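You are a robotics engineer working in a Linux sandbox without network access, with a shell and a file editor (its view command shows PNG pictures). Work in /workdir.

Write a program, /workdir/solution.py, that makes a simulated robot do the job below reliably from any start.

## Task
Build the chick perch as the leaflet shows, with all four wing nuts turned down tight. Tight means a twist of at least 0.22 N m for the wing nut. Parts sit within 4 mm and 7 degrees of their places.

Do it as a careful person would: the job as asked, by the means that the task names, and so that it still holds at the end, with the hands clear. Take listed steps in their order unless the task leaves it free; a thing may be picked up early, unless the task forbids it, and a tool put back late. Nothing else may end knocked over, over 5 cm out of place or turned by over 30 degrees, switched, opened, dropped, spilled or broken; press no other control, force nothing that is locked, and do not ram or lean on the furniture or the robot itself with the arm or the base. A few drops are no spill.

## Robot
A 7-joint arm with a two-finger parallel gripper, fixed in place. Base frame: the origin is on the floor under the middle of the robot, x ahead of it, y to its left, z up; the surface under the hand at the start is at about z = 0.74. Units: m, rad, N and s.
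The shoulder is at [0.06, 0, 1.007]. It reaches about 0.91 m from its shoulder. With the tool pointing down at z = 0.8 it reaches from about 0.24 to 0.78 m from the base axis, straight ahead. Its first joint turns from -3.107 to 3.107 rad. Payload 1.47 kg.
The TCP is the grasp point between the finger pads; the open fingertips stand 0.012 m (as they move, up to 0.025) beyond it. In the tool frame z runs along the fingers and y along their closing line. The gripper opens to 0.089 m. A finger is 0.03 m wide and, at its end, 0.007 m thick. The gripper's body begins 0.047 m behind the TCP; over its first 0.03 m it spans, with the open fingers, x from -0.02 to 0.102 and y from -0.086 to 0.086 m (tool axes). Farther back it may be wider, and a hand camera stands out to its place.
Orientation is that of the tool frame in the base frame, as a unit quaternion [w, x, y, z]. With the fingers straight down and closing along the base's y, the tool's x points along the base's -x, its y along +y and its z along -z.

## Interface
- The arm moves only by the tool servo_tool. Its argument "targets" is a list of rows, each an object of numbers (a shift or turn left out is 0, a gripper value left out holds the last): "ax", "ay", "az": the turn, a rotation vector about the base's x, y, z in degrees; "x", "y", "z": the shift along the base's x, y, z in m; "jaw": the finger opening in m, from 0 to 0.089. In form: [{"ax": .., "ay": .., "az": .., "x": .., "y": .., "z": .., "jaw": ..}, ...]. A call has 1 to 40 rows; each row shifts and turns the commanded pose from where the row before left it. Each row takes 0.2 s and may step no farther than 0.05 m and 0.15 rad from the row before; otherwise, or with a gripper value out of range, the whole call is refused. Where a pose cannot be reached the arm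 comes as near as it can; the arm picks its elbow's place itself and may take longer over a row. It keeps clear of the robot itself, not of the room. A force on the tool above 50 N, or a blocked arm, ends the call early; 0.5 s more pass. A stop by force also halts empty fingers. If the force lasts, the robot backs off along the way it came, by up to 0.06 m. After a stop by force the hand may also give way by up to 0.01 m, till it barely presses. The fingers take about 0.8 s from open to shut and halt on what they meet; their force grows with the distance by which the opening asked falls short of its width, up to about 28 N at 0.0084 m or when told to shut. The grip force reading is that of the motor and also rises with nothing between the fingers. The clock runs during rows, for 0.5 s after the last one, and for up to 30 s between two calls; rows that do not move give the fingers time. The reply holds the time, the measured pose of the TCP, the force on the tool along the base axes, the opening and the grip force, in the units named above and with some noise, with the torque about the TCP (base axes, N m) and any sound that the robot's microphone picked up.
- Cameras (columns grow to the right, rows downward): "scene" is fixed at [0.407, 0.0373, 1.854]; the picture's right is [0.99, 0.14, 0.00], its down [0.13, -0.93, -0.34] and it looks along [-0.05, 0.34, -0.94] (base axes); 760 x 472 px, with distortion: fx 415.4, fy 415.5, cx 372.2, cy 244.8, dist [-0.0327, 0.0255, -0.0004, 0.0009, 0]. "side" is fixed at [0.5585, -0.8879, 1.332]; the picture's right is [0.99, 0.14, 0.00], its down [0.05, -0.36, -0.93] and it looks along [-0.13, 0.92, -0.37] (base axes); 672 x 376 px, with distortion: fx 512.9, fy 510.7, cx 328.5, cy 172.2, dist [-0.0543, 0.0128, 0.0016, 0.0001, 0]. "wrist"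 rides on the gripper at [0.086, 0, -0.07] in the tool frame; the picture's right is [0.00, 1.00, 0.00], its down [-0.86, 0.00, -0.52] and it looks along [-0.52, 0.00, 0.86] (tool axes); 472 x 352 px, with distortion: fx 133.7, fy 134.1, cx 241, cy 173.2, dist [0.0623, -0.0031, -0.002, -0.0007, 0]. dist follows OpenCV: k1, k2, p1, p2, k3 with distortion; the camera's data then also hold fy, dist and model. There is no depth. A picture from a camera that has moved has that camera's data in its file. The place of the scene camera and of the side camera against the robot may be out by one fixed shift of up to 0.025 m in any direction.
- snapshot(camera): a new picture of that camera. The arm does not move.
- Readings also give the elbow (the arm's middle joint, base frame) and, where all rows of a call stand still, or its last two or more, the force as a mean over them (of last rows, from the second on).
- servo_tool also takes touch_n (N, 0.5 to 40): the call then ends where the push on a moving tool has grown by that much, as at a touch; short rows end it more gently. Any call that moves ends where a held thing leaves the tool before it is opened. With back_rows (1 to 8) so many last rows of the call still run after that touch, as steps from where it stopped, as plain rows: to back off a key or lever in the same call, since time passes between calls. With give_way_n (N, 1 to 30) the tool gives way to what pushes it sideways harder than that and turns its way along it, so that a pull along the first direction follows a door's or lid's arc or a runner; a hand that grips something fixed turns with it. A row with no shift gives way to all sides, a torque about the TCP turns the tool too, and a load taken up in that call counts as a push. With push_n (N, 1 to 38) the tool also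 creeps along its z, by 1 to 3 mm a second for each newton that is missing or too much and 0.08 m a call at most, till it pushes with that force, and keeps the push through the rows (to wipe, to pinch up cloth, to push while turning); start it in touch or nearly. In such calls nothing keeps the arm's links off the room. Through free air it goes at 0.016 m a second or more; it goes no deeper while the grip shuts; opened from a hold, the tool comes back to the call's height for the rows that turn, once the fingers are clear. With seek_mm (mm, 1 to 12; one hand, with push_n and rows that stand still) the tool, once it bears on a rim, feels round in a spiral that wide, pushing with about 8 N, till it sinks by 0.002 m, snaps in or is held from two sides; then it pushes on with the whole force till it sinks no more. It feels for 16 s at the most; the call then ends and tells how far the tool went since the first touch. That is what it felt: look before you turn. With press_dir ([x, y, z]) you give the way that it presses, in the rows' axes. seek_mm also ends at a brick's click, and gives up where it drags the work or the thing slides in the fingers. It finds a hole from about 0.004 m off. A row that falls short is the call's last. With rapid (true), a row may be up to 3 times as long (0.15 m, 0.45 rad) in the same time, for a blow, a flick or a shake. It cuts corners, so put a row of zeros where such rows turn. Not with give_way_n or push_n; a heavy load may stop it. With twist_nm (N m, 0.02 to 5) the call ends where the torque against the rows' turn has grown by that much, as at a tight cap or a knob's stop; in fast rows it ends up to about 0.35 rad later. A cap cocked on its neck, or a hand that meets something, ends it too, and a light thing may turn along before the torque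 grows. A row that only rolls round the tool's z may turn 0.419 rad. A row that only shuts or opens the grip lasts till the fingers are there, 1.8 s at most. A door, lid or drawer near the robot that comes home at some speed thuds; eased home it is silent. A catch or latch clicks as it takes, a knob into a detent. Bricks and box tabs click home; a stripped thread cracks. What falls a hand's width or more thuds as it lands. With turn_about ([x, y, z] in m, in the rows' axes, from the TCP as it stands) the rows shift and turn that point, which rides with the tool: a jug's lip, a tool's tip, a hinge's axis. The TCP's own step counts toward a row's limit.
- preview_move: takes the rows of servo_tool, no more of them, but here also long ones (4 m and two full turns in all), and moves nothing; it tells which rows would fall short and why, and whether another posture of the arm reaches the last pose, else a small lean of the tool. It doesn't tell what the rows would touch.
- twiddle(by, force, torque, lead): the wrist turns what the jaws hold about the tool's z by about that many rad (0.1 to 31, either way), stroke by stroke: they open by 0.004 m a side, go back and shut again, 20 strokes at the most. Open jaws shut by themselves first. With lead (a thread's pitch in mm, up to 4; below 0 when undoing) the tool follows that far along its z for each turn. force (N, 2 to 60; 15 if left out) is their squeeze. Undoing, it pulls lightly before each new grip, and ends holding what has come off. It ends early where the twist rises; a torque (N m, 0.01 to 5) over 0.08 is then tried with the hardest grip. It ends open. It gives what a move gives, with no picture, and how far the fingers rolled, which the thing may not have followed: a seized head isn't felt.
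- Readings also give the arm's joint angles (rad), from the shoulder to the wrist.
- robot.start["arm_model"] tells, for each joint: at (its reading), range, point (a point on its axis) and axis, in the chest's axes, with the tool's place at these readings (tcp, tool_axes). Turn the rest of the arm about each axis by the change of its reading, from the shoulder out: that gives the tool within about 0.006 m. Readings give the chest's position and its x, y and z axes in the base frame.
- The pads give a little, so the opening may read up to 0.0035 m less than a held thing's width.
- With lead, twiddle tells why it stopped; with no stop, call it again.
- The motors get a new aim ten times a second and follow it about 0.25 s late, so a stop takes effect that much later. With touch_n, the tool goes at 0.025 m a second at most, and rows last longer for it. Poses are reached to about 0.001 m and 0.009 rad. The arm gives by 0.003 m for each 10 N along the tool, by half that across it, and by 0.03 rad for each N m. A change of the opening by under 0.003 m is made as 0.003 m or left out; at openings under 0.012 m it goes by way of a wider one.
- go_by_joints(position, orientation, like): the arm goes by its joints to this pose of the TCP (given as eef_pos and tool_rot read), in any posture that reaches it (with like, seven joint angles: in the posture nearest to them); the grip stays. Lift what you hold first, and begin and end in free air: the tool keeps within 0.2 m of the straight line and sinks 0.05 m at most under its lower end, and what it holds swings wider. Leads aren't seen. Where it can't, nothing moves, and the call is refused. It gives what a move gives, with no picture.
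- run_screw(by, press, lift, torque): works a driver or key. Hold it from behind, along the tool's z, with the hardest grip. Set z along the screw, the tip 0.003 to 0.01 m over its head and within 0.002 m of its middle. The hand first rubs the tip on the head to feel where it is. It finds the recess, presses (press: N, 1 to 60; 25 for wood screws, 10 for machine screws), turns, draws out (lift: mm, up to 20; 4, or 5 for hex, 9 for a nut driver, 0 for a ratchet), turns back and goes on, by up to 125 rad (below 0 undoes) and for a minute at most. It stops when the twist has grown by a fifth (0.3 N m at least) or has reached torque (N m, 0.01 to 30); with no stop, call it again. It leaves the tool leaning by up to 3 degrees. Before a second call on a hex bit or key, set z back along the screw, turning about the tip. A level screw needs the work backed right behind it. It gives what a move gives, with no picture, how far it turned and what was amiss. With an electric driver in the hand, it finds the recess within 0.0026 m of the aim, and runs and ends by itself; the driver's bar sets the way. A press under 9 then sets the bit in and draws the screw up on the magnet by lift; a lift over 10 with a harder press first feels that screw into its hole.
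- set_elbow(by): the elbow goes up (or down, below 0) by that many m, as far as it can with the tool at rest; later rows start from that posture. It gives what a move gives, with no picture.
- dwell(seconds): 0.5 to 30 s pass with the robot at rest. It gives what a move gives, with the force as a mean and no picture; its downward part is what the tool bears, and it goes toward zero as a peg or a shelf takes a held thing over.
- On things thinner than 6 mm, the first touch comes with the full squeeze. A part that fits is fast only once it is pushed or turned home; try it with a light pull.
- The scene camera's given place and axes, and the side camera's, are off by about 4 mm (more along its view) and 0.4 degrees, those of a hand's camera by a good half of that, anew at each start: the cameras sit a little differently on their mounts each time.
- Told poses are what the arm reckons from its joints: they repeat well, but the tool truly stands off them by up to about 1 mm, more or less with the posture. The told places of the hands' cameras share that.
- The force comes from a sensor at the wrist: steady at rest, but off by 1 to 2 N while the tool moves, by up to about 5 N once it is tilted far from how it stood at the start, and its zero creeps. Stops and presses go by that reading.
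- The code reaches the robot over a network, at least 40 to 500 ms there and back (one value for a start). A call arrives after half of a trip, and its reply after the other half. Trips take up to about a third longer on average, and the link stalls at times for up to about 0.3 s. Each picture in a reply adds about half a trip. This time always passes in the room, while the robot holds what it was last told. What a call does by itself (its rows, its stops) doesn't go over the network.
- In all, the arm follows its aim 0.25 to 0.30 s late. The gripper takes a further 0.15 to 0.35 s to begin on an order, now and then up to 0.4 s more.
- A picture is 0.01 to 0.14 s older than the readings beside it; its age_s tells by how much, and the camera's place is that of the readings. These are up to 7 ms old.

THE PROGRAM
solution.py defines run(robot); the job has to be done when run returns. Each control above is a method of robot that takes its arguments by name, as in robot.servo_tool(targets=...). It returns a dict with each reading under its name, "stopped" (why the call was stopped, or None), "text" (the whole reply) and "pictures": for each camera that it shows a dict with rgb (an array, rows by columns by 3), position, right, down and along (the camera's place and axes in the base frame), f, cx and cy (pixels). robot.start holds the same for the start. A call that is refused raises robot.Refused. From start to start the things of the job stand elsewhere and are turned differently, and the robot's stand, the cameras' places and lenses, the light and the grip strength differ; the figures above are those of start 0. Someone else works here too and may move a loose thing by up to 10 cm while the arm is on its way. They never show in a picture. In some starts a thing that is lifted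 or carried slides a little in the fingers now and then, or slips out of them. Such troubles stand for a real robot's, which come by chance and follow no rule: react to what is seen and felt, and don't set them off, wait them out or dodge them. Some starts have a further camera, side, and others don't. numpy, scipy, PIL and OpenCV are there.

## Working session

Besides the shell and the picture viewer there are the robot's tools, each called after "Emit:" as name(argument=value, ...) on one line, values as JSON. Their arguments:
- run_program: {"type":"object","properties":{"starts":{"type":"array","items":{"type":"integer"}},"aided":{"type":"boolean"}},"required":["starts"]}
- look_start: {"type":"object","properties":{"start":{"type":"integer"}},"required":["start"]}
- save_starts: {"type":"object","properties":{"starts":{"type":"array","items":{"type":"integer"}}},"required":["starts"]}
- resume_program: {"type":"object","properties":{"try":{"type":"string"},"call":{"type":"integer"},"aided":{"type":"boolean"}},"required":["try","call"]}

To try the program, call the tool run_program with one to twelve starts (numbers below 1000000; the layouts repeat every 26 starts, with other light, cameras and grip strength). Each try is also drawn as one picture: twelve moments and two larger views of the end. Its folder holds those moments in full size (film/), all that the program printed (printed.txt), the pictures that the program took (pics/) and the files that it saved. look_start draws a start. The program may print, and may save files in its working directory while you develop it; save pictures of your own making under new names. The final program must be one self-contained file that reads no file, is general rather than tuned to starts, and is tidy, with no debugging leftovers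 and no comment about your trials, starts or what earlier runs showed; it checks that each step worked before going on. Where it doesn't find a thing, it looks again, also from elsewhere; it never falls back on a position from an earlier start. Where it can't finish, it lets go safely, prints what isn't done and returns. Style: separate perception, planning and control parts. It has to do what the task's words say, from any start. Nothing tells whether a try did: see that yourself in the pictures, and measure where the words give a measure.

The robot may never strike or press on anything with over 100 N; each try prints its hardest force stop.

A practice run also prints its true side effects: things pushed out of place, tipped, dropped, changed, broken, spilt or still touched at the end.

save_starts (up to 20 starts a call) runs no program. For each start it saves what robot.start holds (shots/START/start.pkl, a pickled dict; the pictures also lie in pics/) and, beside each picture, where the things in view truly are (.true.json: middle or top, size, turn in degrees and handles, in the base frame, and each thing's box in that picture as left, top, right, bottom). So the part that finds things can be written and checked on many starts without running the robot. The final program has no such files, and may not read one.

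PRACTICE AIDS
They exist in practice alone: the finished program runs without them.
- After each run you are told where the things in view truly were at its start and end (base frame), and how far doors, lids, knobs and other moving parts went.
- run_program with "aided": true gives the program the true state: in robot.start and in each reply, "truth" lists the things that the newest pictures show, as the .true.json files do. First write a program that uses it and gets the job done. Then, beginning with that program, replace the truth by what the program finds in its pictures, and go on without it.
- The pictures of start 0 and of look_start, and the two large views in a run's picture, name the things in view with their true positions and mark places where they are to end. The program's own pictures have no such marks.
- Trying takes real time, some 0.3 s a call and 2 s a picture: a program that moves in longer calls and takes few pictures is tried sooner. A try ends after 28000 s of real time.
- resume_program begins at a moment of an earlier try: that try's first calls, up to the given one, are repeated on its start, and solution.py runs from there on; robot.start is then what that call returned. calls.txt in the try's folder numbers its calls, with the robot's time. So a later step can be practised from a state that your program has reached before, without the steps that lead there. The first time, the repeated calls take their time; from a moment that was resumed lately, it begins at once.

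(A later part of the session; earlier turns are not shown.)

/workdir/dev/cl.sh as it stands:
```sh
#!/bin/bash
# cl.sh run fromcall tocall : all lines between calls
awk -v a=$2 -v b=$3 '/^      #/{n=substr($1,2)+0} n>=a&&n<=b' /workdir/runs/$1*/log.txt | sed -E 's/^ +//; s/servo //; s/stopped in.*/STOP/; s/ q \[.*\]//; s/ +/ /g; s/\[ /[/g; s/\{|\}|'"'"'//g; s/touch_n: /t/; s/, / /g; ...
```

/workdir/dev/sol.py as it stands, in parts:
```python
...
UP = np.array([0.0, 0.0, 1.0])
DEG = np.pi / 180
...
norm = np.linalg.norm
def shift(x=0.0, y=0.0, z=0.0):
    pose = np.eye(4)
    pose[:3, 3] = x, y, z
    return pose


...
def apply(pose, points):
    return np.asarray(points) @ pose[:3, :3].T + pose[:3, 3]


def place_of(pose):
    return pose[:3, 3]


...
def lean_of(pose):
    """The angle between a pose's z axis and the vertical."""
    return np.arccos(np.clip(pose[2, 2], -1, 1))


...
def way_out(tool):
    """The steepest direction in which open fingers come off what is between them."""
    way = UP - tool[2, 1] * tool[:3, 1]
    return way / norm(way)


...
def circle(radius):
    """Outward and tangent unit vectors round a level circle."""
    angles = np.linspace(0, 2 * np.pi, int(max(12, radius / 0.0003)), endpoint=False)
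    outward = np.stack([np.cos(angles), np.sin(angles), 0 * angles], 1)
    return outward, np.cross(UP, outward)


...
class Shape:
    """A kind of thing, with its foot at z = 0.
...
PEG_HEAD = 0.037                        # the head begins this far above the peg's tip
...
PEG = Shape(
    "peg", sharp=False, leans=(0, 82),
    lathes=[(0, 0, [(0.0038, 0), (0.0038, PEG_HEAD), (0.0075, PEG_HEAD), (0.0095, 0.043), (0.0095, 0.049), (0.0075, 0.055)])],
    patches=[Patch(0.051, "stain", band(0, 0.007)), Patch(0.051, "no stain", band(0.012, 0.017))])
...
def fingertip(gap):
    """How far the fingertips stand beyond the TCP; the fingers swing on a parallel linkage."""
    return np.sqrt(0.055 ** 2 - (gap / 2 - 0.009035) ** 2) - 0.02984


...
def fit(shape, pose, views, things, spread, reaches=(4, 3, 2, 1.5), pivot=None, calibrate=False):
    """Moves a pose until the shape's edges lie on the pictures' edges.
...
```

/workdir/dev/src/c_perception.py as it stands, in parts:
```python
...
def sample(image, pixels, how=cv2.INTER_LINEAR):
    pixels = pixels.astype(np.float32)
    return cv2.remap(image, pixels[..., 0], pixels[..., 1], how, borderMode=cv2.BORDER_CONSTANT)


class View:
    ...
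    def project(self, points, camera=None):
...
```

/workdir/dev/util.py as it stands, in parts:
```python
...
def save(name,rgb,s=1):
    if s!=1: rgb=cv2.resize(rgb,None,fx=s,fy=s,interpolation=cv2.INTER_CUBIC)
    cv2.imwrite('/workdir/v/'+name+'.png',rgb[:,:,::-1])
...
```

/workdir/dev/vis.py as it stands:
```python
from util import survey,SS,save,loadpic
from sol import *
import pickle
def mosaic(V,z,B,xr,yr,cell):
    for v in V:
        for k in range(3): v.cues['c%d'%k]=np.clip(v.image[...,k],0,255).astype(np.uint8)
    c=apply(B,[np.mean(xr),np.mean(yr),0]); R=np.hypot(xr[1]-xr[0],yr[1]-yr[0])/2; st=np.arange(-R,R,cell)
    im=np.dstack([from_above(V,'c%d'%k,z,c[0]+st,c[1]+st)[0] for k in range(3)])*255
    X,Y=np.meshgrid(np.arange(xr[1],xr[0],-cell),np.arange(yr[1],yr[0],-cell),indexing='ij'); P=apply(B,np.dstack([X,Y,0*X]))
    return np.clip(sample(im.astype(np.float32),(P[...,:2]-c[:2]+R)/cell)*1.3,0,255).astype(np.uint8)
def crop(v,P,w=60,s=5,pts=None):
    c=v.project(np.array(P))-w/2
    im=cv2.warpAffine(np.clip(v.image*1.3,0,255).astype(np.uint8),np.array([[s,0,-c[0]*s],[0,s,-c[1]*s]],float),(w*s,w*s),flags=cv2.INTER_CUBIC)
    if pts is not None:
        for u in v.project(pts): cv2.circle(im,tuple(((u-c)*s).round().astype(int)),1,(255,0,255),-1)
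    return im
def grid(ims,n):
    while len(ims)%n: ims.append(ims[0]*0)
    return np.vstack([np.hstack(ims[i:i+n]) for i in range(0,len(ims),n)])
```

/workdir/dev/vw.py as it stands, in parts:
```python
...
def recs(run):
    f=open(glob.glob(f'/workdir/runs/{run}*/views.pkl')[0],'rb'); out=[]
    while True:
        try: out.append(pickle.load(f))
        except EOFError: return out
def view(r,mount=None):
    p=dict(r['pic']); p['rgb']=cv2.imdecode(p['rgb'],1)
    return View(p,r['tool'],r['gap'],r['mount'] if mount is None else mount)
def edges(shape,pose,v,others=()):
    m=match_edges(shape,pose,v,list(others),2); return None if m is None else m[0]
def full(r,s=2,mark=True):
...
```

```bash
cd /workdir/dev; ./cl.sh 028_start169 150 292 | grep -E 'STOP|fit peg|!!' | awk '/STOP/{printf "%s %s %s %s %s %s | ", $1,$(NF-13),$(NF-12),$(NF-11),"",""} /fit peg/{print}' | cut -c1-170 | head -45; python3 - <<'E'
from vw import *
R=recs('028_start169')
for i in (46,47,48,49,50,60):
    r=R[i]
    for t in r['truth']:
        if 'peg' in t['name'] or 'pale' in t['name']: print(i,t['name'],np.round(t['centre'],4),t['yaw'],t['tilt'])
ims=[]
for i in (46,47,49,50):
    v=view(R[i]); im=full(R[i],4,False)
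    ims.append(im[300:1000,640:1300])
save('a',grid(ims,4))
E
```

```text
#150 [434.2 176.3 852.4]   | fit peg 1 score 0.74 moved [0 0 0] [0 0.5 0 ] err[1.5 0.4 1.6] yaw0.0 tilt3
#153 175.8 852. ]   | fit peg 1 score 0.79 moved [0 0 -0.3] [-0.2 1.4 0 ] err[2.8 0 1. ] yaw0.0 tilt4
#158 [434.7 175.2 852.1]   | fit peg 1 score 0.78 moved [0 0 0.8] [0.1 0.3 0 ] err[2.6 0.8 1. ] yaw0.0 tilt5
#162 [433.8 175.3 852.2]   | fit peg 1 score 0.79 moved [0 0 -0.2] [-0.1 0.1 0 ] err[2.7 1. 0.9] yaw0.0 tilt5
#165 176.9 852. ]   | fit peg 1 score 0.87 moved [0 0 0.2] [-0.4 0.4 0 ] err[2.9 0.6 0.9] yaw0.0 tilt6
#170 177.6 852. ]   | fit peg 1 score 0.76 moved [0 0 -0.4] [0.3 1.3 0 ] err[3.3 1. 1.6] yaw0.0 tilt6
#175 [435.6 175.4 852.1]   | fit peg 1 score 0.80 moved [0 0 0.1] [0 0.4 0 ] err[3.3 0.7 0.9] yaw0.0 tilt7
#179 [432.2 176.3 852.1]   | fit peg 1 score 0.72 moved [0 0 0.1] [-0.3 0 0 ] err[3.6 1.5 1.1] yaw0.0 tilt8
#182 [435. 178.3 852.1]   | fit peg 1 score 0.82 moved [0 0 -0.6] [0.1 0.1 0 ] err[3.5 0.5 0.5] yaw0.0 tilt8
#187 [436.6 176.3 851.7]   | fit peg 1 score 0.79 moved [0 0 0.5] [0.1 0.5 0 ] err[3.3 1.6 0.6] yaw0.0 tilt8
#192 [434.4 174.4 851.7]   | fit peg 1 score 0.77 moved [0 0 0.1] [-0.4 -0.1 0 ] err[3.4 0.6 0.8] yaw0.0 tilt9
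#197 [434.3 174.4 851.8]   | fit peg 1 score 0.74 moved [0 0 -0.1] [-0.2 0.1 0 ] err[3.5 1.5 0.7] yaw0.0 tilt9
#201 [433.4 175.4 851.9]   | fit peg 1 score 0.63 moved [0 0 0] [0.6 0 0 ] err[3.7 1.3 0.8] yaw0.0 tilt9
#204 [433.2 177.6 851.7]   | fit peg 1 score 0.71 moved [0 0 0.1] [-1.1 0.1 0 ] err[4.2 1. 0.7] yaw0.0 tilt10
#208 [433.8 179.3 851.8]   | fit peg 1 score 0.73 moved [0 0 0.1] [0.6 0.3 0 ] err[3.3 1.1 0.8] yaw0.0 tilt9
#211 [436.4 178.7 851.8]   | fit peg 1 score 0.73 moved [0 0 -0.5] [0 0.8 0 ] err[3.8 1.7 0.3] yaw0.0 tilt10
#214 [437.4 178.2 851.5]   | fit peg 1 score 0.80 moved [0 0 0.7] [0 0.7 0 ] err[4.8 2. 0.8] yaw0.0 tilt11
#218 [437.4 175.6 851.2]   | fit peg 1 score 0.75 moved [0 0 -0.1] [-0.1 0.1 0 ] err[4.3 1.1 1.5] yaw0.0 tilt12
#221 [436.6 175.1 851.3]   | fit peg 1 score 0.61 moved [0 0 -0.3] [0.2 0.1 0 ] err[4.5 1.6 1.3] yaw0.0 tilt12
#224 175.2 851. ]   | fit peg 1 score 0.70 moved [0 0 0.3] [0.1 -0.1 0 ] err[5.3 1.9 1.3] yaw0.0 tilt13
#227 [433.3 178.9 850.9]   | fit peg 1 score 0.58 moved [0 0 0.1] [-0.4 -0.2 0 ] err[5. 1.6 1.3] yaw0.0 tilt13
#232 [437.3 179.4 851.2]   | fit peg 1 score 0.66 moved [0 0 -0.1] [-0.1 -0.2 0 ] err[4.1 1.9 1.6] yaw0.0 tilt13
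#235 [437.4 175.4 851.4]   | fit peg 1 score 0.73 moved [0 0 -0.3] [0.4 -0.5 0 ] err[4.3 1.9 1.4] yaw0.0 tilt13
#239 [432.1 177.8 851.3]   | fit peg 1 score 0.70 moved [0 0 0.1] [-0.9 -0.3 0 ] err[4. 1.7 1.3] yaw0.0 tilt13
#242 [435.5 180.3 851.4]   | fit peg 1 score 0.69 moved [0 0 0] [0.7 -0.1 0 ] err[4.8 1.7 1.4] yaw0.0 tilt13
#245 [438.4 176.9 851.3]   | fit peg 1 score 0.87 moved [0 0 0] [-0.1 -0.5 0 ] err[4.5 1.7 1.3] yaw0.0 tilt13
#251 [434.8 174.5 851.5]   | fit peg 1 score 0.73 moved [0 0 -0.5] [0 0.3 0 ] err[4.3 1.2 1. ] yaw0.0 tilt13
#255 [433.7 174.5 851.2]   | fit peg 1 score 0.69 moved [0 0 0.5] [-0.7 0 0 ] err[4.9 1.3 1.2] yaw0.0 tilt13
#259 [431.7 175.9 851.4]   | fit peg 1 score 0.71 moved [0 0 -0.3] [0.6 0.1 0 ] err[4.3 1.3 1.1] yaw0.0 tilt13
#262 [431.3 178. 851.3]   | fit peg 1 score 0.73 moved [0 0 0.3] [0 -0.5 0 ] err[4.5 1.6 1.4] yaw0.0 tilt14
#268 [434.3 180.1 851.1]   | fit peg 1 score 0.75 moved [0 0 0.3] [-0.7 -0.4 0 ] err[4.6 2. 1.4] yaw0.0 tilt14
#274 [436.2 180.4 851.2]   | fit peg 1 score 0.74 moved [0 0 -0.2] [1. -0.4 0 ] err[4.7 1.7 1.3] yaw0.0 tilt15
#280 [438.1 178.1 851.2]   | fit peg 1 score 0.74 moved [0 0 -0.2] [0.1 -1.1 0 ] err[4.4 1.8 1. ] yaw0.0 tilt15
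#285 [437.6 175.7 851.5]   | fit peg 1 score 0.78 moved [0 0 -0.1] [-0.6 -0.3 0 ] err[4.2 2. 1. ] yaw0.0 tilt14
#288 [435.6 174.1 851.8]   | fit peg 1 score 0.49 moved [0 0 -0.7] [0.8 0 0 ] err[1.3 -4.3 0.2] yaw0.0 tilt14
46 pale rail [0.43  0.05  0.779] 90.0 0
46 wooden peg [ 0.646 -0.188  0.77 ] -117.0 3
46 wooden peg [ 0.43  -0.076  0.779] 45.0 0
47 pale rail [0.43  0.05  0.779] 90.0 0
47 wooden peg [ 0.646 -0.188  0.77 ] -117.0 3
47 wooden peg [ 0.43  -0.076  0.779] 45.0 0
48 pale rail [0.43  0.05  0.779] 90.0 0
48 wooden peg [0.387 0.149 0.854] -90.0 3
48 wooden peg [ 0.43  -0.076  0.779] 45.0 0
49 pale rail [0.43  0.05  0.779] 90.0 0
49 wooden peg [0.428 0.173 0.823] -89.0 2
49 wooden peg [ 0.43  -0.076  0.779] 45.0 0
50 pale rail [0.43  0.05  0.779] 90.0 0
50 wooden peg [0.429 0.174 0.816] -89.0 2
50 wooden peg [ 0.43  -0.076  0.779] 45.0 0
60 pale rail [0.43  0.05  0.779] 90.0 0
60 wooden peg [0.426 0.175 0.817] -89.0 8
60 wooden peg [ 0.43  -0.076  0.779] 45.0 0
```

View /workdir/v/a.png

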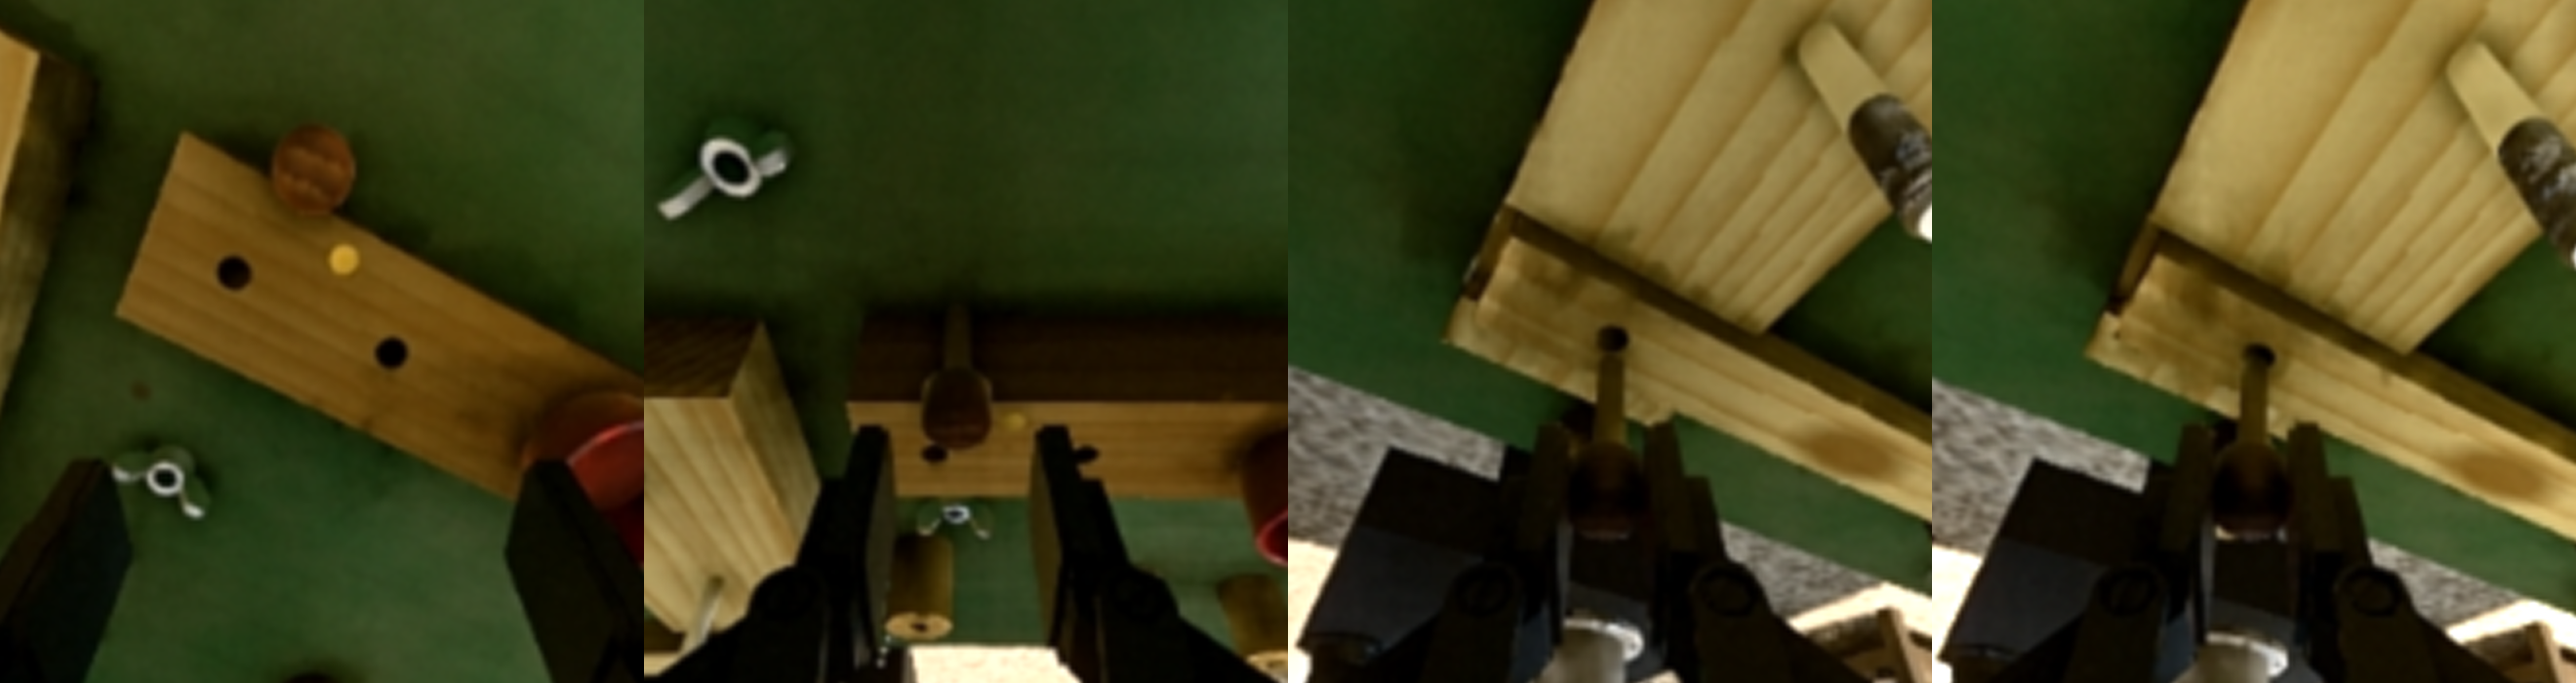

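```bash
cd /workdir/dev; sed -n 1,215p src/c_perception.py; python3 - <<'E'
from vw import *
R=recs('028_start169')
ims=[]
for mark in (0,1):
  for i in (43,44,48,49,50,53,60,70):
    r=R[i+1] if R[i+1]['held'] else R[i]; v=view(R[i]); s=10
    im=cv2.resize(np.clip(v.image*1.8,0,255).astype(np.uint8),None,fx=s,fy=s,interpolation=cv2.INTER_CUBIC)
    if mark:
        p=v.tool@r['held'][1]; e=edges(PEG,p,v)
        for u in v.project(e): cv2.circle(im,tuple(((u+.5)*s-.5).round().astype(int)),2,(255,0,255),-1)
    ims.append(im[1450:2200,2270:2560])
save('a',grid(ims,8))
E
```

```text
# ======================================================================================
# Perception
# ======================================================================================

Sighting = namedtuple("Sighting", "pose score")
LEAST_MATCH = 0.2                       # the share of its outline that a thing must show


def best_of(sightings):
    return max(sightings, key=lambda sighting: sighting.score)


def ramp(values, zero, one):
    return np.clip((values - zero) / (one - zero), 0, 1)


def sample(image, pixels, how=cv2.INTER_LINEAR):
    pixels = pixels.astype(np.float32)
    return cv2.remap(image, pixels[..., 0], pixels[..., 1], how, borderMode=cv2.BORDER_CONSTANT)


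class View:
    """One picture of the hand's camera; mount corrects the camera's told place."""

    BODY_ROW = 268                      # below this row the gripper's body fills the picture

    def __init__(self, picture, tool, gap, mount):
        self.image = cv2.GaussianBlur(np.asarray(picture["rgb"], np.float32), (0, 0), 0.6)
        self.focal = np.array([picture["f"], picture["fy"]])
        self.centre = np.array([picture["cx"], picture["cy"]])
        self.dist = np.array(picture["dist"], float)
        axes = np.stack([picture["right"], picture["down"], picture["along"]], 1)
        self.told = shift(*picture["position"])
        self.told[:3, :3] = Rotation.from_matrix(axes).as_matrix()
        self.camera = self.told @ mount
        self.tool, self.gap = tool, gap
        self.free = self.beside_hand(gap)
        self.colour, self.cues = self.read_colours()

    def project(self, points, camera=None):
        camera = self.camera if camera is None else camera
        local = (points - place_of(camera)) @ camera[:3, :3]
        x, y = (local[..., axis] / np.maximum(local[..., 2], 1e-3) for axis in (0, 1))
        k1, k2, p1, p2 = self.dist[:4]
        square = np.minimum(x * x + y * y, 6)
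        gain = 1 + k1 * square + k2 * square ** 2
        return np.stack([x * gain + 2 * p1 * x * y + p2 * (square + 2 * x * x),
                         y * gain + 2 * p2 * x * y + p1 * (square + 2 * y * y)], -1) * self.focal + self.centre

    def rays(self):
        """The direction in which each pixel looks."""
        pixels = np.indices(self.free.shape)[::-1].reshape(2, -1).T
        flat = cv2.undistortPoints(((pixels - self.centre) / self.focal)[:, None], np.eye(3), self.dist)[:, 0]
        rays = np.c_[flat, np.ones(len(flat))] @ self.camera[:3, :3].T
        return rays / norm(rays, axis=1, keepdims=True)

    def beside_hand(self, gap):
        """1 where the picture shows the room and 0 where it shows the hand."""
        hand = np.zeros(self.image.shape[:2], np.uint8)
        for solid in finger_solids(gap):
            corners = self.project(apply(self.tool, skin(solid, 0.02)))
            cv2.fillConvexPoly(hand, cv2.convexHull(np.round(corners).astype(np.int32)), 1)
        hand[self.BODY_ROW:], hand[:3], hand[:, :3], hand[:, -3:] = 1, 1, 1, 1
        return 1 - cv2.dilate(hand, np.ones((5, 5), np.uint8))

    def beside(self, things):
        """1 where the picture shows neither the hand nor any of the things."""
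        free = self.free.copy()
        for thing in things:
            for points in thing.shape.skins:
                local = apply(inv(self.camera) @ thing.pose, points)
                local = local[norm(local[:, :2], axis=1) < 2.4 * local[:, 2]]
                if len(local):
                    corners = np.round(self.project(apply(self.camera, local))).astype(np.int32)
                    cv2.fillConvexPoly(free, cv2.convexHull(corners), 0)
        return free

    def read_colours(self):
        """Each pixel's redness, blueness and lightness against the cloth, and how much it looks like each material."""
        log = np.log(self.image + 4)
        colour = np.dstack([log[..., 0] - log[..., 1], log[..., 2] - log[..., 1], log[..., 1]])
        green = (colour[..., 0] < -0.12) & (colour[..., 1] < -0.08) & (self.image[..., 1] > 20) & (self.free > 0)
        cloth = np.median(colour[green if green.any() else self.free > 0], 0)
        red, blue, light = np.moveaxis(colour - cloth, 2, 0)
        warm = red + 0.75 * (cloth[0] + 0.35)           # the same for a paler or a deeper green
        ruddy = warm - 0.3 * light
        cues = {"cloth": ramp(red, 0.3, 0.12) * ramp(blue, 0.5, 0.35),
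                "paper": ramp(light, 0.1, 0.4) * ramp(red, 0.1, 0.25) * ramp(blue - warm, -0.35, -0.15),
                "pale": ramp(red, 0.2, 0.35) * ramp(ruddy, 0.7, 0.5) * ramp(light, -0.2, 0.3),
                "stain": ramp(ruddy, 0.5, 0.75) * ramp(warm, 0.4, 0.55),
                "red": ramp(ruddy, 0.9, 1.3),
                "yellow": ramp(blue, -0.45, -0.8) * ramp(light, -0.1, 0.3) * ramp(red, 0.2, 0.35),
                "shine": ramp(red + light, 0.0, 1.2) * ramp(warm - 0.5 * blue, 0.5, 0.3)}
        return colour - cloth, {name: np.round(255 * cue).astype(np.uint8) for name, cue in cues.items()}

    def find_edges(self, points, tangents, reach):
        """For points on a model's edges: the picture's edge within reach pixels, its normal and its contrast."""
        pixels = self.project(points)
        along = self.project(points + 1e-4 * tangents) - pixels
        along /= norm(along, axis=1, keepdims=True) + 1e-12
        across = along[:, ::-1] * [-1, 1]
        offsets = np.arange(-reach - 1.5, reach + 1.51, 0.5)
        lines = pixels[:, None] + offsets[:, None] * across[:, None]
        profile = sum(sample(self.image, lines + side * along[:, None], cv2.INTER_CUBIC) for side in (-0.7, 0.7)) / 2
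        change = profile[:, 2:] - profile[:, :-2]
        slope, offsets = norm(change, axis=2), offsets[1:-1]
        peaks = (slope[:, 1:-1] >= slope[:, :-2]) & (slope[:, 1:-1] >= slope[:, 2:])
        best = np.argmax(peaks * slope[:, 1:-1] * np.exp(-0.5 * (offsets[1:-1] / reach) ** 2), 1) + 1
        rows = np.arange(len(points))
        before, top, after = (slope[rows, best + step] for step in (-1, 0, 1))
        found = offsets[best] + np.clip(0.25 * (after - before) / np.maximum(2 * top - before - after, 1e-6), -1, 1)
        found += 0.15 * np.sign(change[rows, best].sum(1))          # blur spreads the brighter side
        contrast = top * peaks[rows, best - 1] / (norm(profile[rows, best + 1], axis=1) + 60)
        return pixels + found[:, None] * across, across, contrast


def from_above(views, cue, height, xs, ys, things=(), slant=1.8):
    """A cue mapped onto a level plane, and where it was seen: the hand and the things given hide it.

    Each spot is taken from the views that look most steeply down on it.
    """
    total, weights = np.zeros((2, len(ys), len(xs)), np.float32)
    for view in views:
        eye = place_of(view.camera) - height * UP
        columns, rows = (np.flatnonzero(abs(axis - at) < slant * eye[2]) for axis, at in ((xs, eye[0]), (ys, eye[1])))
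        if len(columns) and len(rows):
            x, y = np.meshgrid(xs[columns], ys[rows])
            pixels = view.project(np.dstack([x, y, 0 * x + height]))
            square = (x - eye[0]) ** 2 + (y - eye[1]) ** 2 + eye[2] ** 2
            weight = sample(view.beside(things), pixels, cv2.INTER_NEAREST) * (eye[2] ** 2 / square) ** 6 / square
            total[np.ix_(rows, columns)] += weight * sample(view.cues[cue], pixels) / 255
            weights[np.ix_(rows, columns)] += weight
    return total / np.maximum(weights, 1e-9), np.float32(weights > 0)


def spot(shape, views, middle, span, things=(), foot=TABLE, cell=0.002, most=1):
    """The places within span of middle that look most like a standing shape, the likeliest first."""
    margin = int((shape.radius + 0.018) / cell)
    steps = np.arange(-int(span / cell) - margin, int(span / cell) + margin + 1) * cell
    xs, ys = middle[0] + steps, middle[1] + steps
    maps = {patch[:2]: from_above(views, patch.cue.split()[-1], foot + patch.height, xs, ys, things) for patch in shape.patches}
    x, y = np.meshgrid(*[np.arange(-margin, margin + 1) * cell] * 2)
    best, yaws = np.zeros((2, len(steps) - 2 * margin, len(steps) - 2 * margin))
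    for yaw in np.arange(0, max(shape.period, 1e-6), np.clip(2.5 * cell / shape.radius, 2 * DEG, 12 * DEG)):
        along, across = x * np.cos(yaw) + y * np.sin(yaw), y * np.cos(yaw) - x * np.sin(yaw)
        score = 1
        for patch in shape.patches:
            region = patch.region(along, across).astype(np.float32)
            cue, seen = (cv2.matchTemplate(layer, region / region.sum(), cv2.TM_CCORR) for layer in maps[patch[:2]])
            share = cue / np.maximum(seen, 0.6)
            score = score * (1 - share - 0.3 * ramp(seen, 0.5, 0) if patch.cue.startswith("no ") else share).clip(0)
        yaws[score > best] = yaw
        best = np.maximum(best, score)
    sightings = []
    smooth = cv2.GaussianBlur(best, (0, 0), 1.5)
    rows, columns = np.nonzero(smooth == ndimage.maximum_filter(smooth, int(0.015 / cell) | 1))
    for index in np.argsort(-smooth[rows, columns])[:most]:
        row, column = rows[index], columns[index]
        pose = standing(xs[column + margin], ys[row + margin], yaws[row, column], foot)
        sightings.append(Sighting(pose, best[max(row - 1, 0):row + 2, max(column - 1, 0):column + 2].max()))
    return sightings


def cast(solid, start, way):
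    """How many times way rays go from start till they enter a solid (infinite if never), and across which axis."""
    way = np.where(abs(way) < 1e-9, 1e-9, way)
    near, far = (solid.middle - solid.half - start) / way, (solid.middle + solid.half - start) / way
    enter, leave = np.minimum(near, far), np.maximum(near, far)
    if solid.round:
        offset, square = (start - solid.middle)[..., :2], (way[:, :2] ** 2).sum(1)
        closest = -(offset * way[:, :2]).sum(1) / square
        miss = ((offset + closest[:, None] * way[:, :2]) ** 2).sum(1)
        half = np.sqrt(np.maximum(solid.half[0] ** 2 - miss, 0) / square)
        enter[:, :2], leave[:, :2] = (closest - half)[:, None], (closest + half)[:, None]
    entry = enter.max(1).clip(0)
    return np.where(entry < leave.min(1), entry, np.inf), enter.argmax(1)


def hidden(points, eye, things):
    """Which of the points cannot be seen from eye for the things in between."""
    covered = np.zeros(len(points), bool)
    for shape, pose in things:
        start = apply(inv(pose), points)
        for solid in shape.solids:
            covered |= cast(solid, start, apply(inv(pose), eye) - start)[0] < 1
    return covered


def match_edges(shape, pose, view, others, reach):
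    """The shape's edge points that show in a view, with the picture's edges next to them."""
    eye = place_of(view.camera)
    outline = shape.outline(apply(inv(pose), eye))
    points = apply(pose, outline[:, :3])
    tangents, outward = outline[:, 3:6] @ pose[:3, :3].T, outline[:, 6:] @ pose[:3, :3].T
    seen = (sample(view.free, view.project(points)[None], cv2.INTER_NEAREST)[0] > 0) & (points[:, 2] > TABLE + 0.005)
    seen &= ((points - eye) @ view.camera[:3, 2] > 0.03) & (norm((points - eye)[:, :2], axis=1) < 0.26)
    seen[seen] = ~hidden((points + 0.001 * outward)[seen], eye, [(shape, pose), *others])
    return (points[seen], *view.find_edges(points[seen], tangents[seen], reach)) if seen.any() else None


def bare_share(thing, view, things):
    """How much of a thing's place shows the bare cloth in a view, and how much of the place is in sight."""
    eye, points = place_of(view.camera), apply(thing.pose, thing.shape.core)
    pixels = view.project(points)[None]
    seen = (sample(view.free, pixels, cv2.INTER_NEAREST)[0] > 0) & ((points - eye) @ view.camera[:3, 2] > 0.03)
    seen &= ~hidden(points, eye, nearby(thing.shape, thing.pose, things))
    return (sample(view.cues["cloth"], pixels)[0] * seen).sum() / 255 / max(seen.sum(), 1), seen.mean()


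def shows(thing, view, things):
    """Whether a view bears out that a thing is at its pose: it covers the cloth there, and has edges."""
    bare, seen = bare_share(thing, view, things)
    edges = fit(thing.shape, thing.pose, [view], things, [0.0005] * 6, (2,)).score
    return seen < 0.2 or (bare < 0.2 or thing.shape is NUT) and edges > LEAST_MATCH
```

View /workdir/v/a.png

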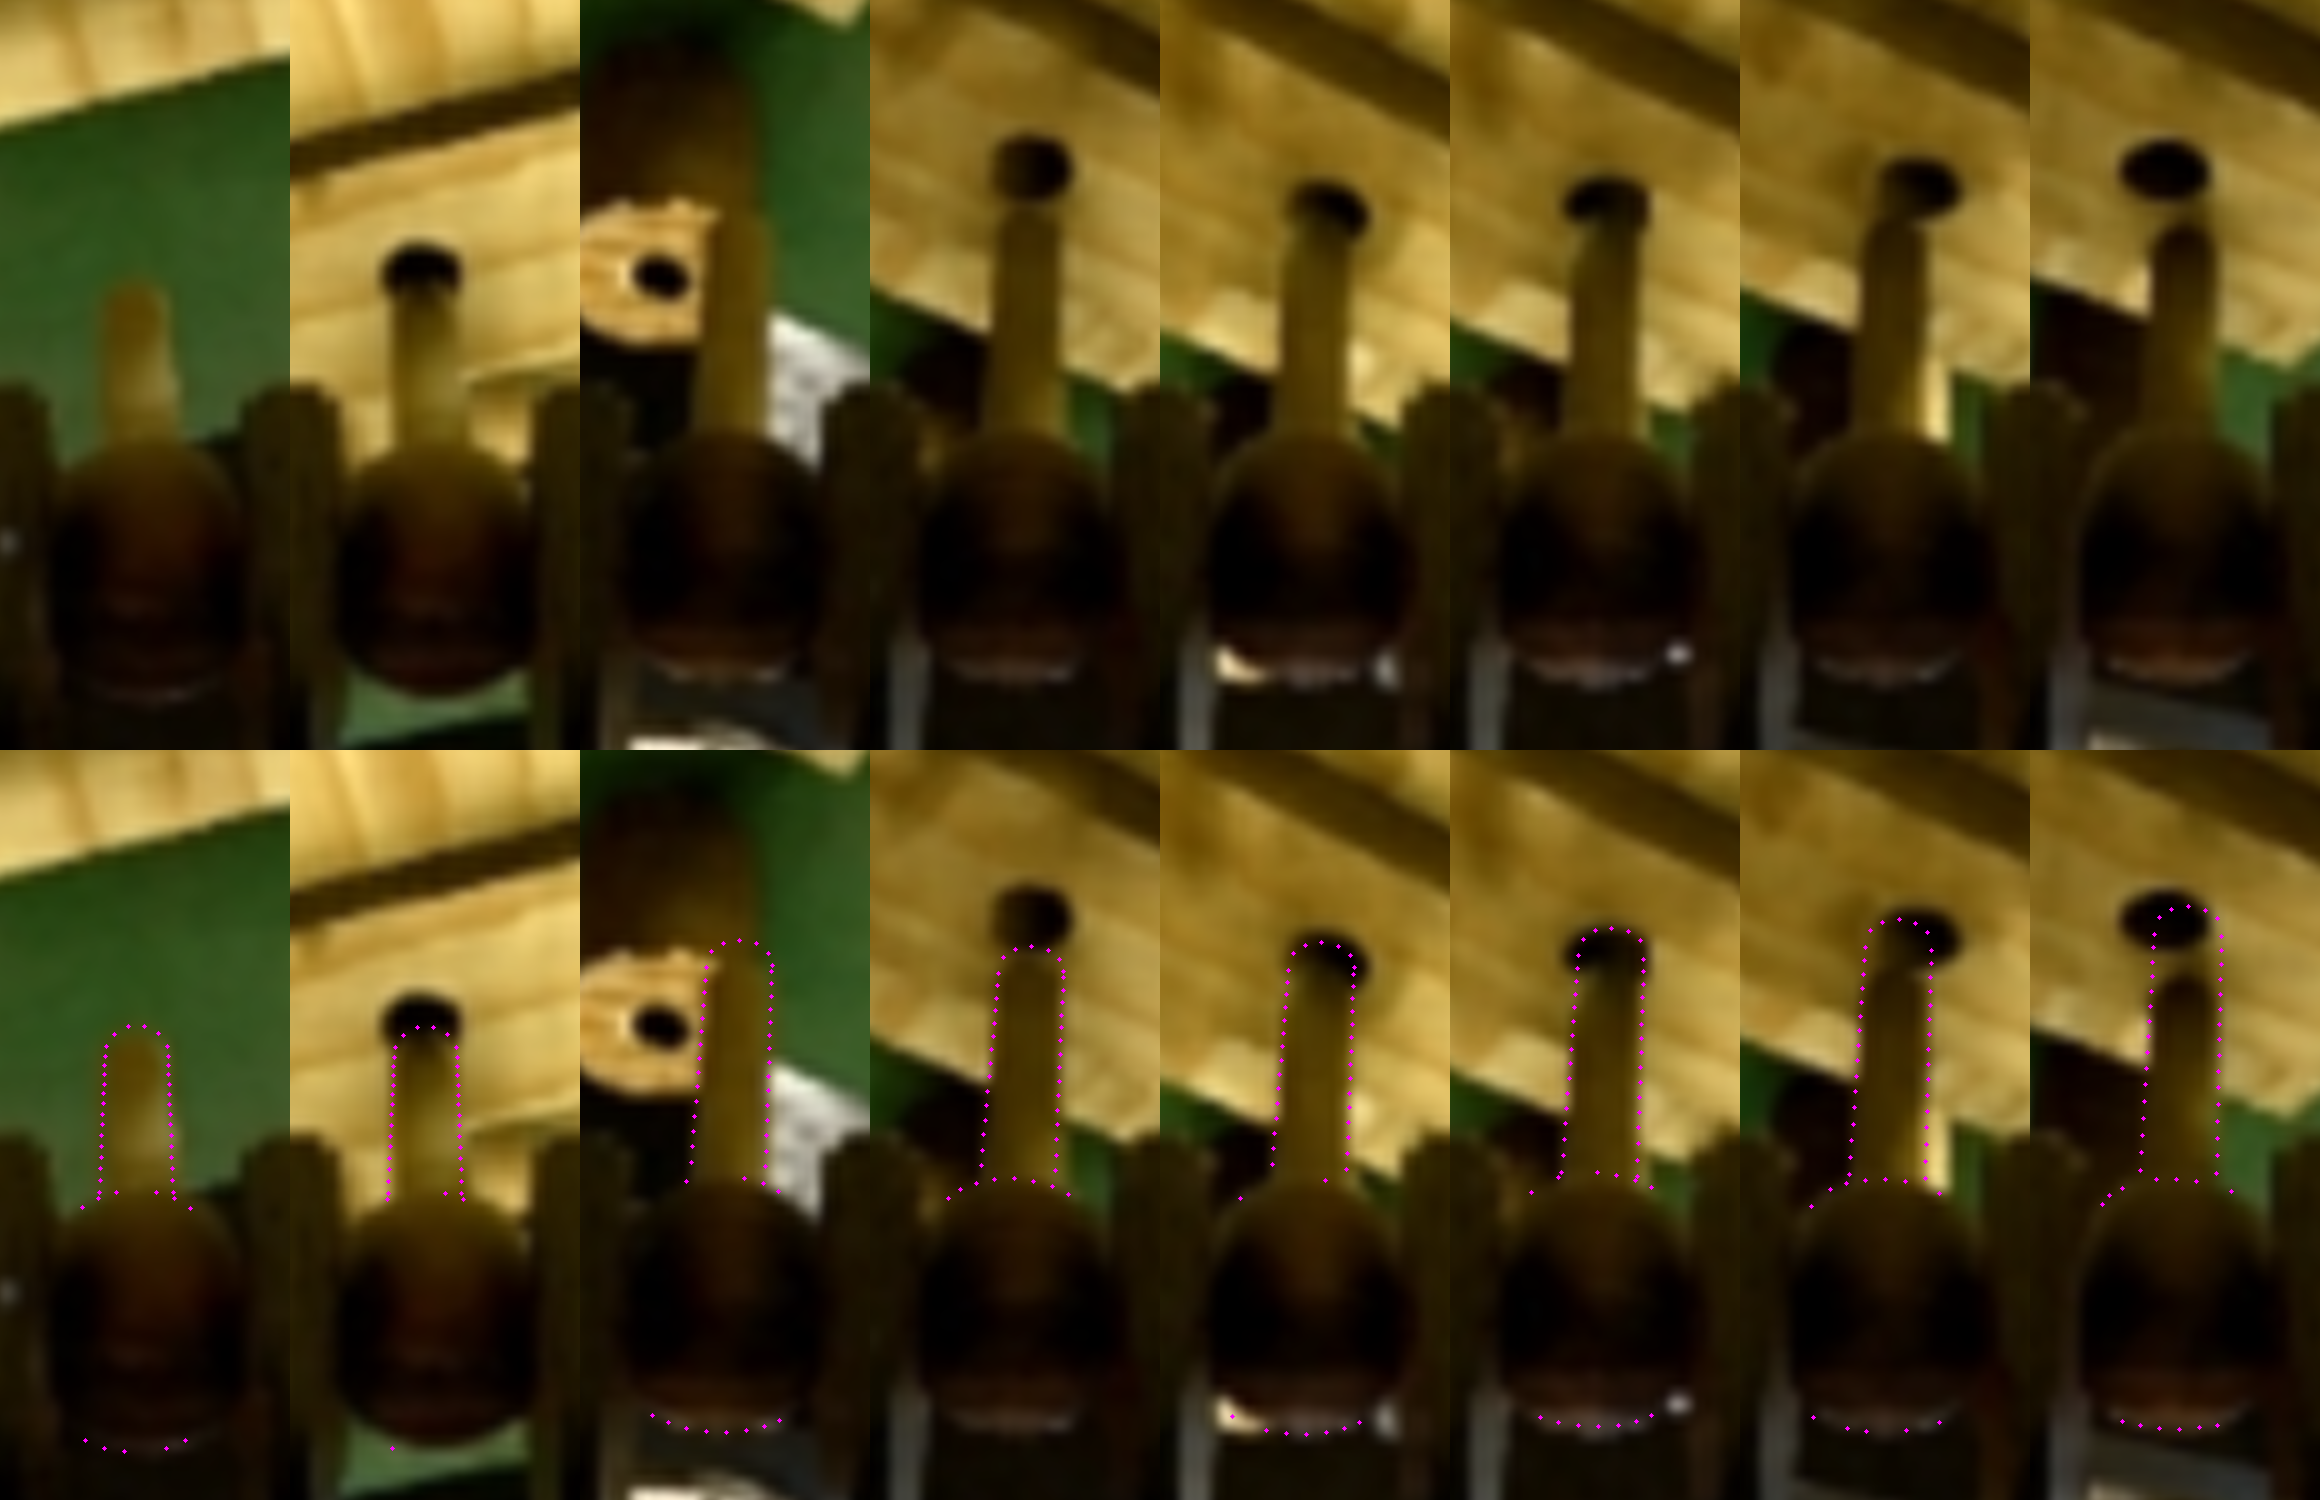

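```bash
cd /workdir/dev; sed -n 215,275p src/c_perception.py; cat > d11.py <<'E'
from vw import *
import os
ims=[];prof=[]
for d in sorted(glob.glob('/workdir/runs/02[4-8]_*')):
    run=os.path.basename(d); R=recs(run); prev=None
    for i,r in enumerate(R):
        h=r['held']
        if h and h[0]=='peg' and not (prev and prev[0]=='peg'):
            v=view(r); p=v.tool@h[1]
            t=[t for t in r['truth'] or [] if 'peg' in t['name']]
            if t:
                t=min(t,key=lambda t:norm(t['centre']-apply(p,PEG.middle)))
                if t['tilt']<=1 and lean_of(p)<.03:
                    eye=place_of(v.camera); f=eye-place_of(p); f[2]=0; f/=norm(f); s=np.cross(UP,f)
                    zs=np.arange(12,-8,-.1)*1e-3; ys=np.arange(-7,7,.1)*1e-3
                    P=place_of(p)+zs[::-1,None,None]*UP+ys[None,:,None]*s
                    im=sample(v.image,v.project(P),cv2.INTER_CUBIC); im=np.clip(im*1.8,0,255).astype(np.uint8).copy()
                    e=edges(PEG,p,v); ray=e-eye; k=((place_of(p)-eye)@f)/(ray@f); q=eye+ray*k[:,None]-place_of(p)
                    for a in q: cv2.circle(im,(int(a@s*1e4+70),int(a[2]*1e4+80)),1,(255,0,255),-1)
                    ims.append(im); print(run,i,np.round(np.arccos(-v.tool[2,2])/DEG),np.round((apply(p,PEG.middle)-t['centre'])*1e3,1),end='; ')
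        prev=h
save('a',grid(ims[:48],12))
E
python3 d11.py
```

```text
def nearby(shape, pose, things):
    return [(thing.shape, thing.pose) for thing in things
            if norm((thing.place - place_of(pose))[:2]) < thing.shape.radius + shape.radius + 0.1]


def fit(shape, pose, views, things, spread, reaches=(4, 3, 2, 1.5), pivot=None, calibrate=False):
    """Moves a pose until the shape's edges lie on the pictures' edges.

    spread is how far the pose may be out, as three shifts and three turns about pivot (by default its own frame).
    Gives a Sighting, whose score is the share of the outline that was matched.
    With calibrate, the camera's mount is fitted too and the views are corrected.
    """
    pivot = pose if pivot is None else pivot
    others = nearby(shape, pose, things)
    spread = np.array([*spread, *([0.004] * 3 + [0.01] * 3 if calibrate else [])]) + 1e-7
    values, score = np.zeros(len(spread)), 0.0

    def motion(trial):
        return pivot @ nudge(trial[:6]) @ inv(pivot)

    def misses(trial, view, points, edges, normals):
        camera = view.told @ nudge(trial[6:]) if calibrate else view.camera
        return ((view.project(apply(motion(trial), points), camera) - edges) * normals).sum(1)

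    for reach in reaches:
        rows = []
        for view in views:
            match = match_edges(shape, motion(values) @ pose, view, others, reach)
            if match:
                seen = (view, apply(inv(motion(values)), match[0]), match[1], match[2])
                miss = misses(values, *seen)
                slopes = [(misses(values + step, *seen) - miss) / 1e-6 for step in 1e-6 * np.eye(len(values))]
                rows.append(np.stack([miss, match[3], *slopes], 1))
        if not rows:
            return Sighting(pose, 0.0)
        rows = np.vstack(rows)
        miss, strength, slopes = rows[:, 0], np.clip(rows[:, 1] / 0.12, 0, 1) ** 2, rows[:, 2:]
        step = np.zeros(len(values))
        for _ in range(6):
            weights = strength / (1 + ((miss + slopes @ step) / (0.35 * reach)) ** 2) ** 2
            step = -np.linalg.solve(slopes.T @ (slopes * weights[:, None]) + np.diag(spread ** -2),
                                    slopes.T @ (weights * miss) + values / spread ** 2)
        values += step
        score = np.mean(strength * (abs(miss + slopes @ step) < 0.7))
        if calibrate:
            for view in views:
                view.camera = view.told @ nudge(values[6:])
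    return Sighting(motion(values) @ pose, score)




def colour_change(colours, reference):
    return ramp(norm((colours - reference) * [1, 0.7, 0.45], axis=-1), 0.08, 0.25)


def slid(pose, views, span=0.02, cell=0.0002):
    """A rail's pose, moved along itself to where its holes show best; its long edges tell nothing of that."""
    steps, window = (np.arange(-round(size / cell), round(size / cell) + 1) * cell for size in (span + 0.01, 0.01))
024_start133 40 0.0 [-0.2 -0.  -0.2]; 024_start133 45 0.0 [ 0.4 -0.1  0. ]; 024_start134 41 0.0 [0.1 0.1 0.6]; 024_start138 42 0.0 [-0.2 -0.2  0.1]; 024_start138 47 0.0 [ 0.1  0.4 -0.3]; 024_start143 43 0.0 [-1.1  0.1 -0.1]; 024_start143 48 15.0 [ 0.  -0.4 -1.3]; 026_start133 40 0.0 [-0.7 -0.2  0.4]; 026_start133 45 0.0 [-0.1 -0.1  0.1]; 026_start143 43 0.0 [-1.  -0.3 -0.6]; 026_start143 48 0.0 [1.  0.5 2.3]; 026_start156 42 0.0 [0.2 0.4 1.6]; 026_start156 66 0.0 [ 0.4  0.6 -0.1]; 026_start157 46 0.0 [ 0.1 -0.2 -0.3]; 027_start160 41 0.0 [ 1.3  0.6 -0.2]; 027_start160 58 52.0 [ 1.1 -0.  -0.6]; 027_start160 61 0.0 [-0.1  0.4  0.2]; 027_start161 59 52.0 [-0.3  0.1  1.9]; 027_start162 45 0.0 [ 0.9  0.2 -0.1]; 027_start162 86 52.0 [ 0.5  0.  -1.5]; 027_start162 89 0.0 [-0.5 -0.9  0. ]; 027_start162 99 0.0 [-0.1 -0.2 -0. ]; 027_start163 67 52.0 [-0.5  1.2  0.2]; 027_start163 70 0.0 [-0.3  0.7 -0.1]; 028_start164 41 0.0 [-1.5 -0.8  0.5]; 028_start164 46 0.0 [ 0.2 -0.3 -0.6]; 028_start165 41 0.0 [-0.8 -0.3 -0.3]; 028_start165 46 0.0 [-1.  -0.3 -0.1]; 028_start166 42 0.0 [-0.7 -0.9  0.6]; 028_start166 48 0.0 [ 0.4 -0.2 -0.1]; 028_start167 38 0.0 [-0.2 -0.2  0. ]; 028_start167 44 15.0 [-0.1 -1.6  0.2]; 028_start168 41 0.0 [-1.3 -2.3 -0.7]; 028_start168 46 0.0 [-0.3 -2.4 -0.1]; 028_start169 106 52.0 [ 1.1  0.6 -1.3]; 028_start169 109 0.0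 [ 0.2 -0.2  0.4]; 
```

View /workdir/v/a.png

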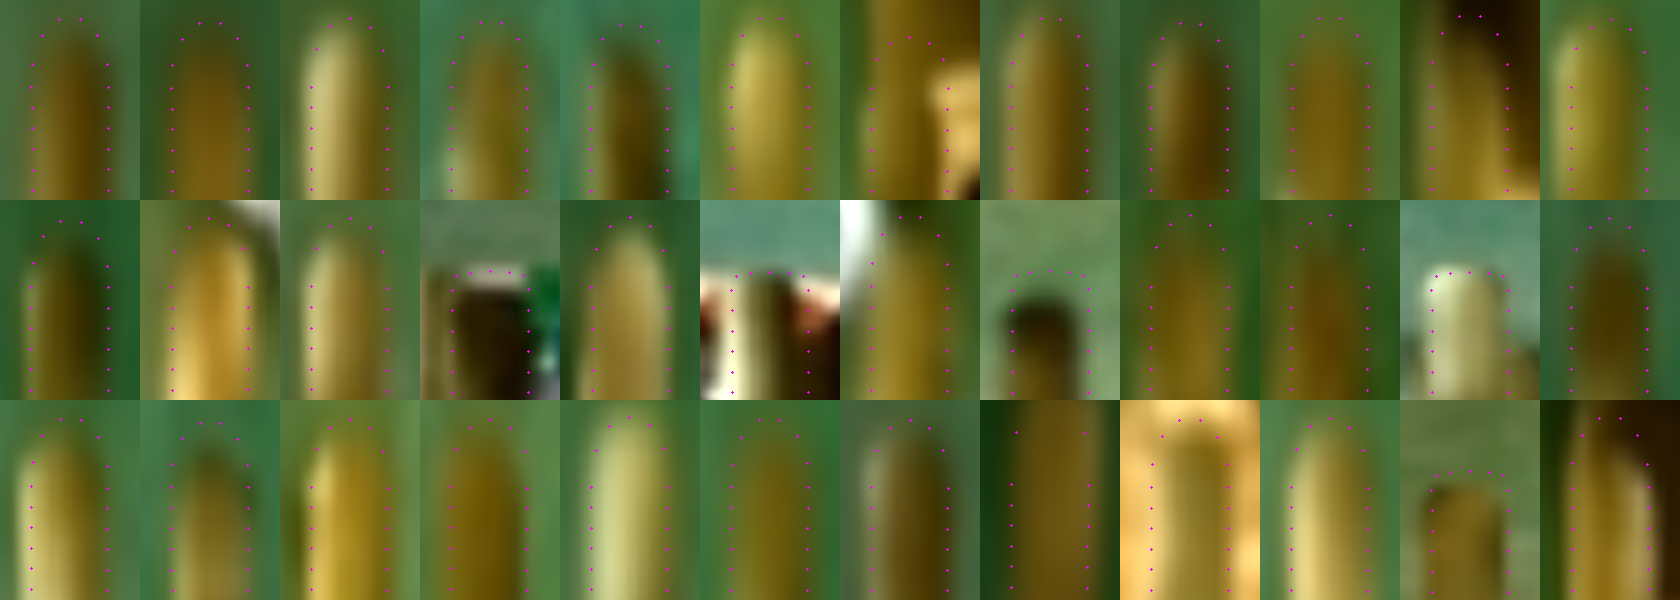

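```bash
cd /workdir/dev; cat > d11.py <<'E'
from vw import *
import os
D=[]
for d in sorted(glob.glob('/workdir/runs/02[4-8]_*')):
    run=os.path.basename(d); R=recs(run); prev=None
    for i,r in enumerate(R):
        h=r['held']
        if h and h[0]=='peg' and not (prev and prev[0]=='peg'):
            v=view(r); p=v.tool@h[1]
            t=[t for t in r['truth'] or [] if 'peg' in t['name']]
            if t:
                t=min(t,key=lambda t:norm(t['centre']-apply(p,PEG.middle)))
                if t['tilt']<1 and lean_of(p)<.03 and v.tool[2,2]<-.9: D.append((v,p))
        prev=h
print(len(D))
for r0,z1 in ((.0038,0),(.003,.001),(.0026,.0012),(.0022,.0016)):
    prof=[(0.0038, PEG_HEAD), (0.0075, PEG_HEAD), (0.0095, 0.043), (0.0095, 0.049), (0.0075, 0.055)]
    S=Shape('peg',sharp=False,lathes=[(0,0,([(r0,0),(.0038,z1)] if z1 else [(r0,0)])+prof)])
    out=[]
    for v,p in D:
        pads=v.tool@shift(z=fingertip(v.gap)-.008); pads[:3,2]=way_out(v.tool); pads[:3,0]=np.cross(pads[:3,1],pads[:3,2])
        q=fit(S,p,[v],[],(0.0005,0.0002,0.0002,.1,.1,0),(5,3,2,1.5),pivot=pads).pose
        q2=fit(S,p,[v],[],(0.0005,0.0002,0.003,.04,.04,0),(5,3,2,1.5),pivot=pads).pose
        out.append(np.r_[pads[:3,:3].T@(place_of(q)-place_of(p)),pads[:3,:3].T@(place_of(q2)-place_of(p))]*1e3)
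    out=np.array(out); print(r0,np.median(out,0).round(2),out.std(0).round(2)); print(np.sort(out[:,0]).round(1))
E
python3 d11.py
```

```text
12
0.0038 [ 0.85 -0.17  0.04  0.37 -0.16 -0.32] [1.38 0.68 0.12 0.6  0.64 0.87]
[-3.  -1.1 -0.5  0.5  0.7  0.8  0.9  0.9  1.5  1.5  2.   2.1]
0.003 [ 0.25 -0.18  0.02  0.12 -0.17 -0.3 ] [1.43 0.68 0.09 0.45 0.66 0.7 ]
[-3.7 -1.4 -1.1 -0.2  0.   0.2  0.3  0.5  0.9  0.9  1.6  1.8]
0.0026 [ 0.13 -0.17  0.01  0.01 -0.17 -0.05] [1.46 0.68 0.09 0.46 0.66 0.76]
[-3.9 -1.6 -1.2 -0.2 -0.1  0.1  0.2  0.3  0.7  0.8  1.5  1.8]
0.0022 [-0.12 -0.19  0.01 -0.12 -0.18 -0.34] [0.99 0.7  0.08 0.47 0.66 0.82]
[-1.7 -1.5 -1.2 -0.5 -0.3 -0.1 -0.1  0.1  0.5  0.5  1.2  1.7]
```

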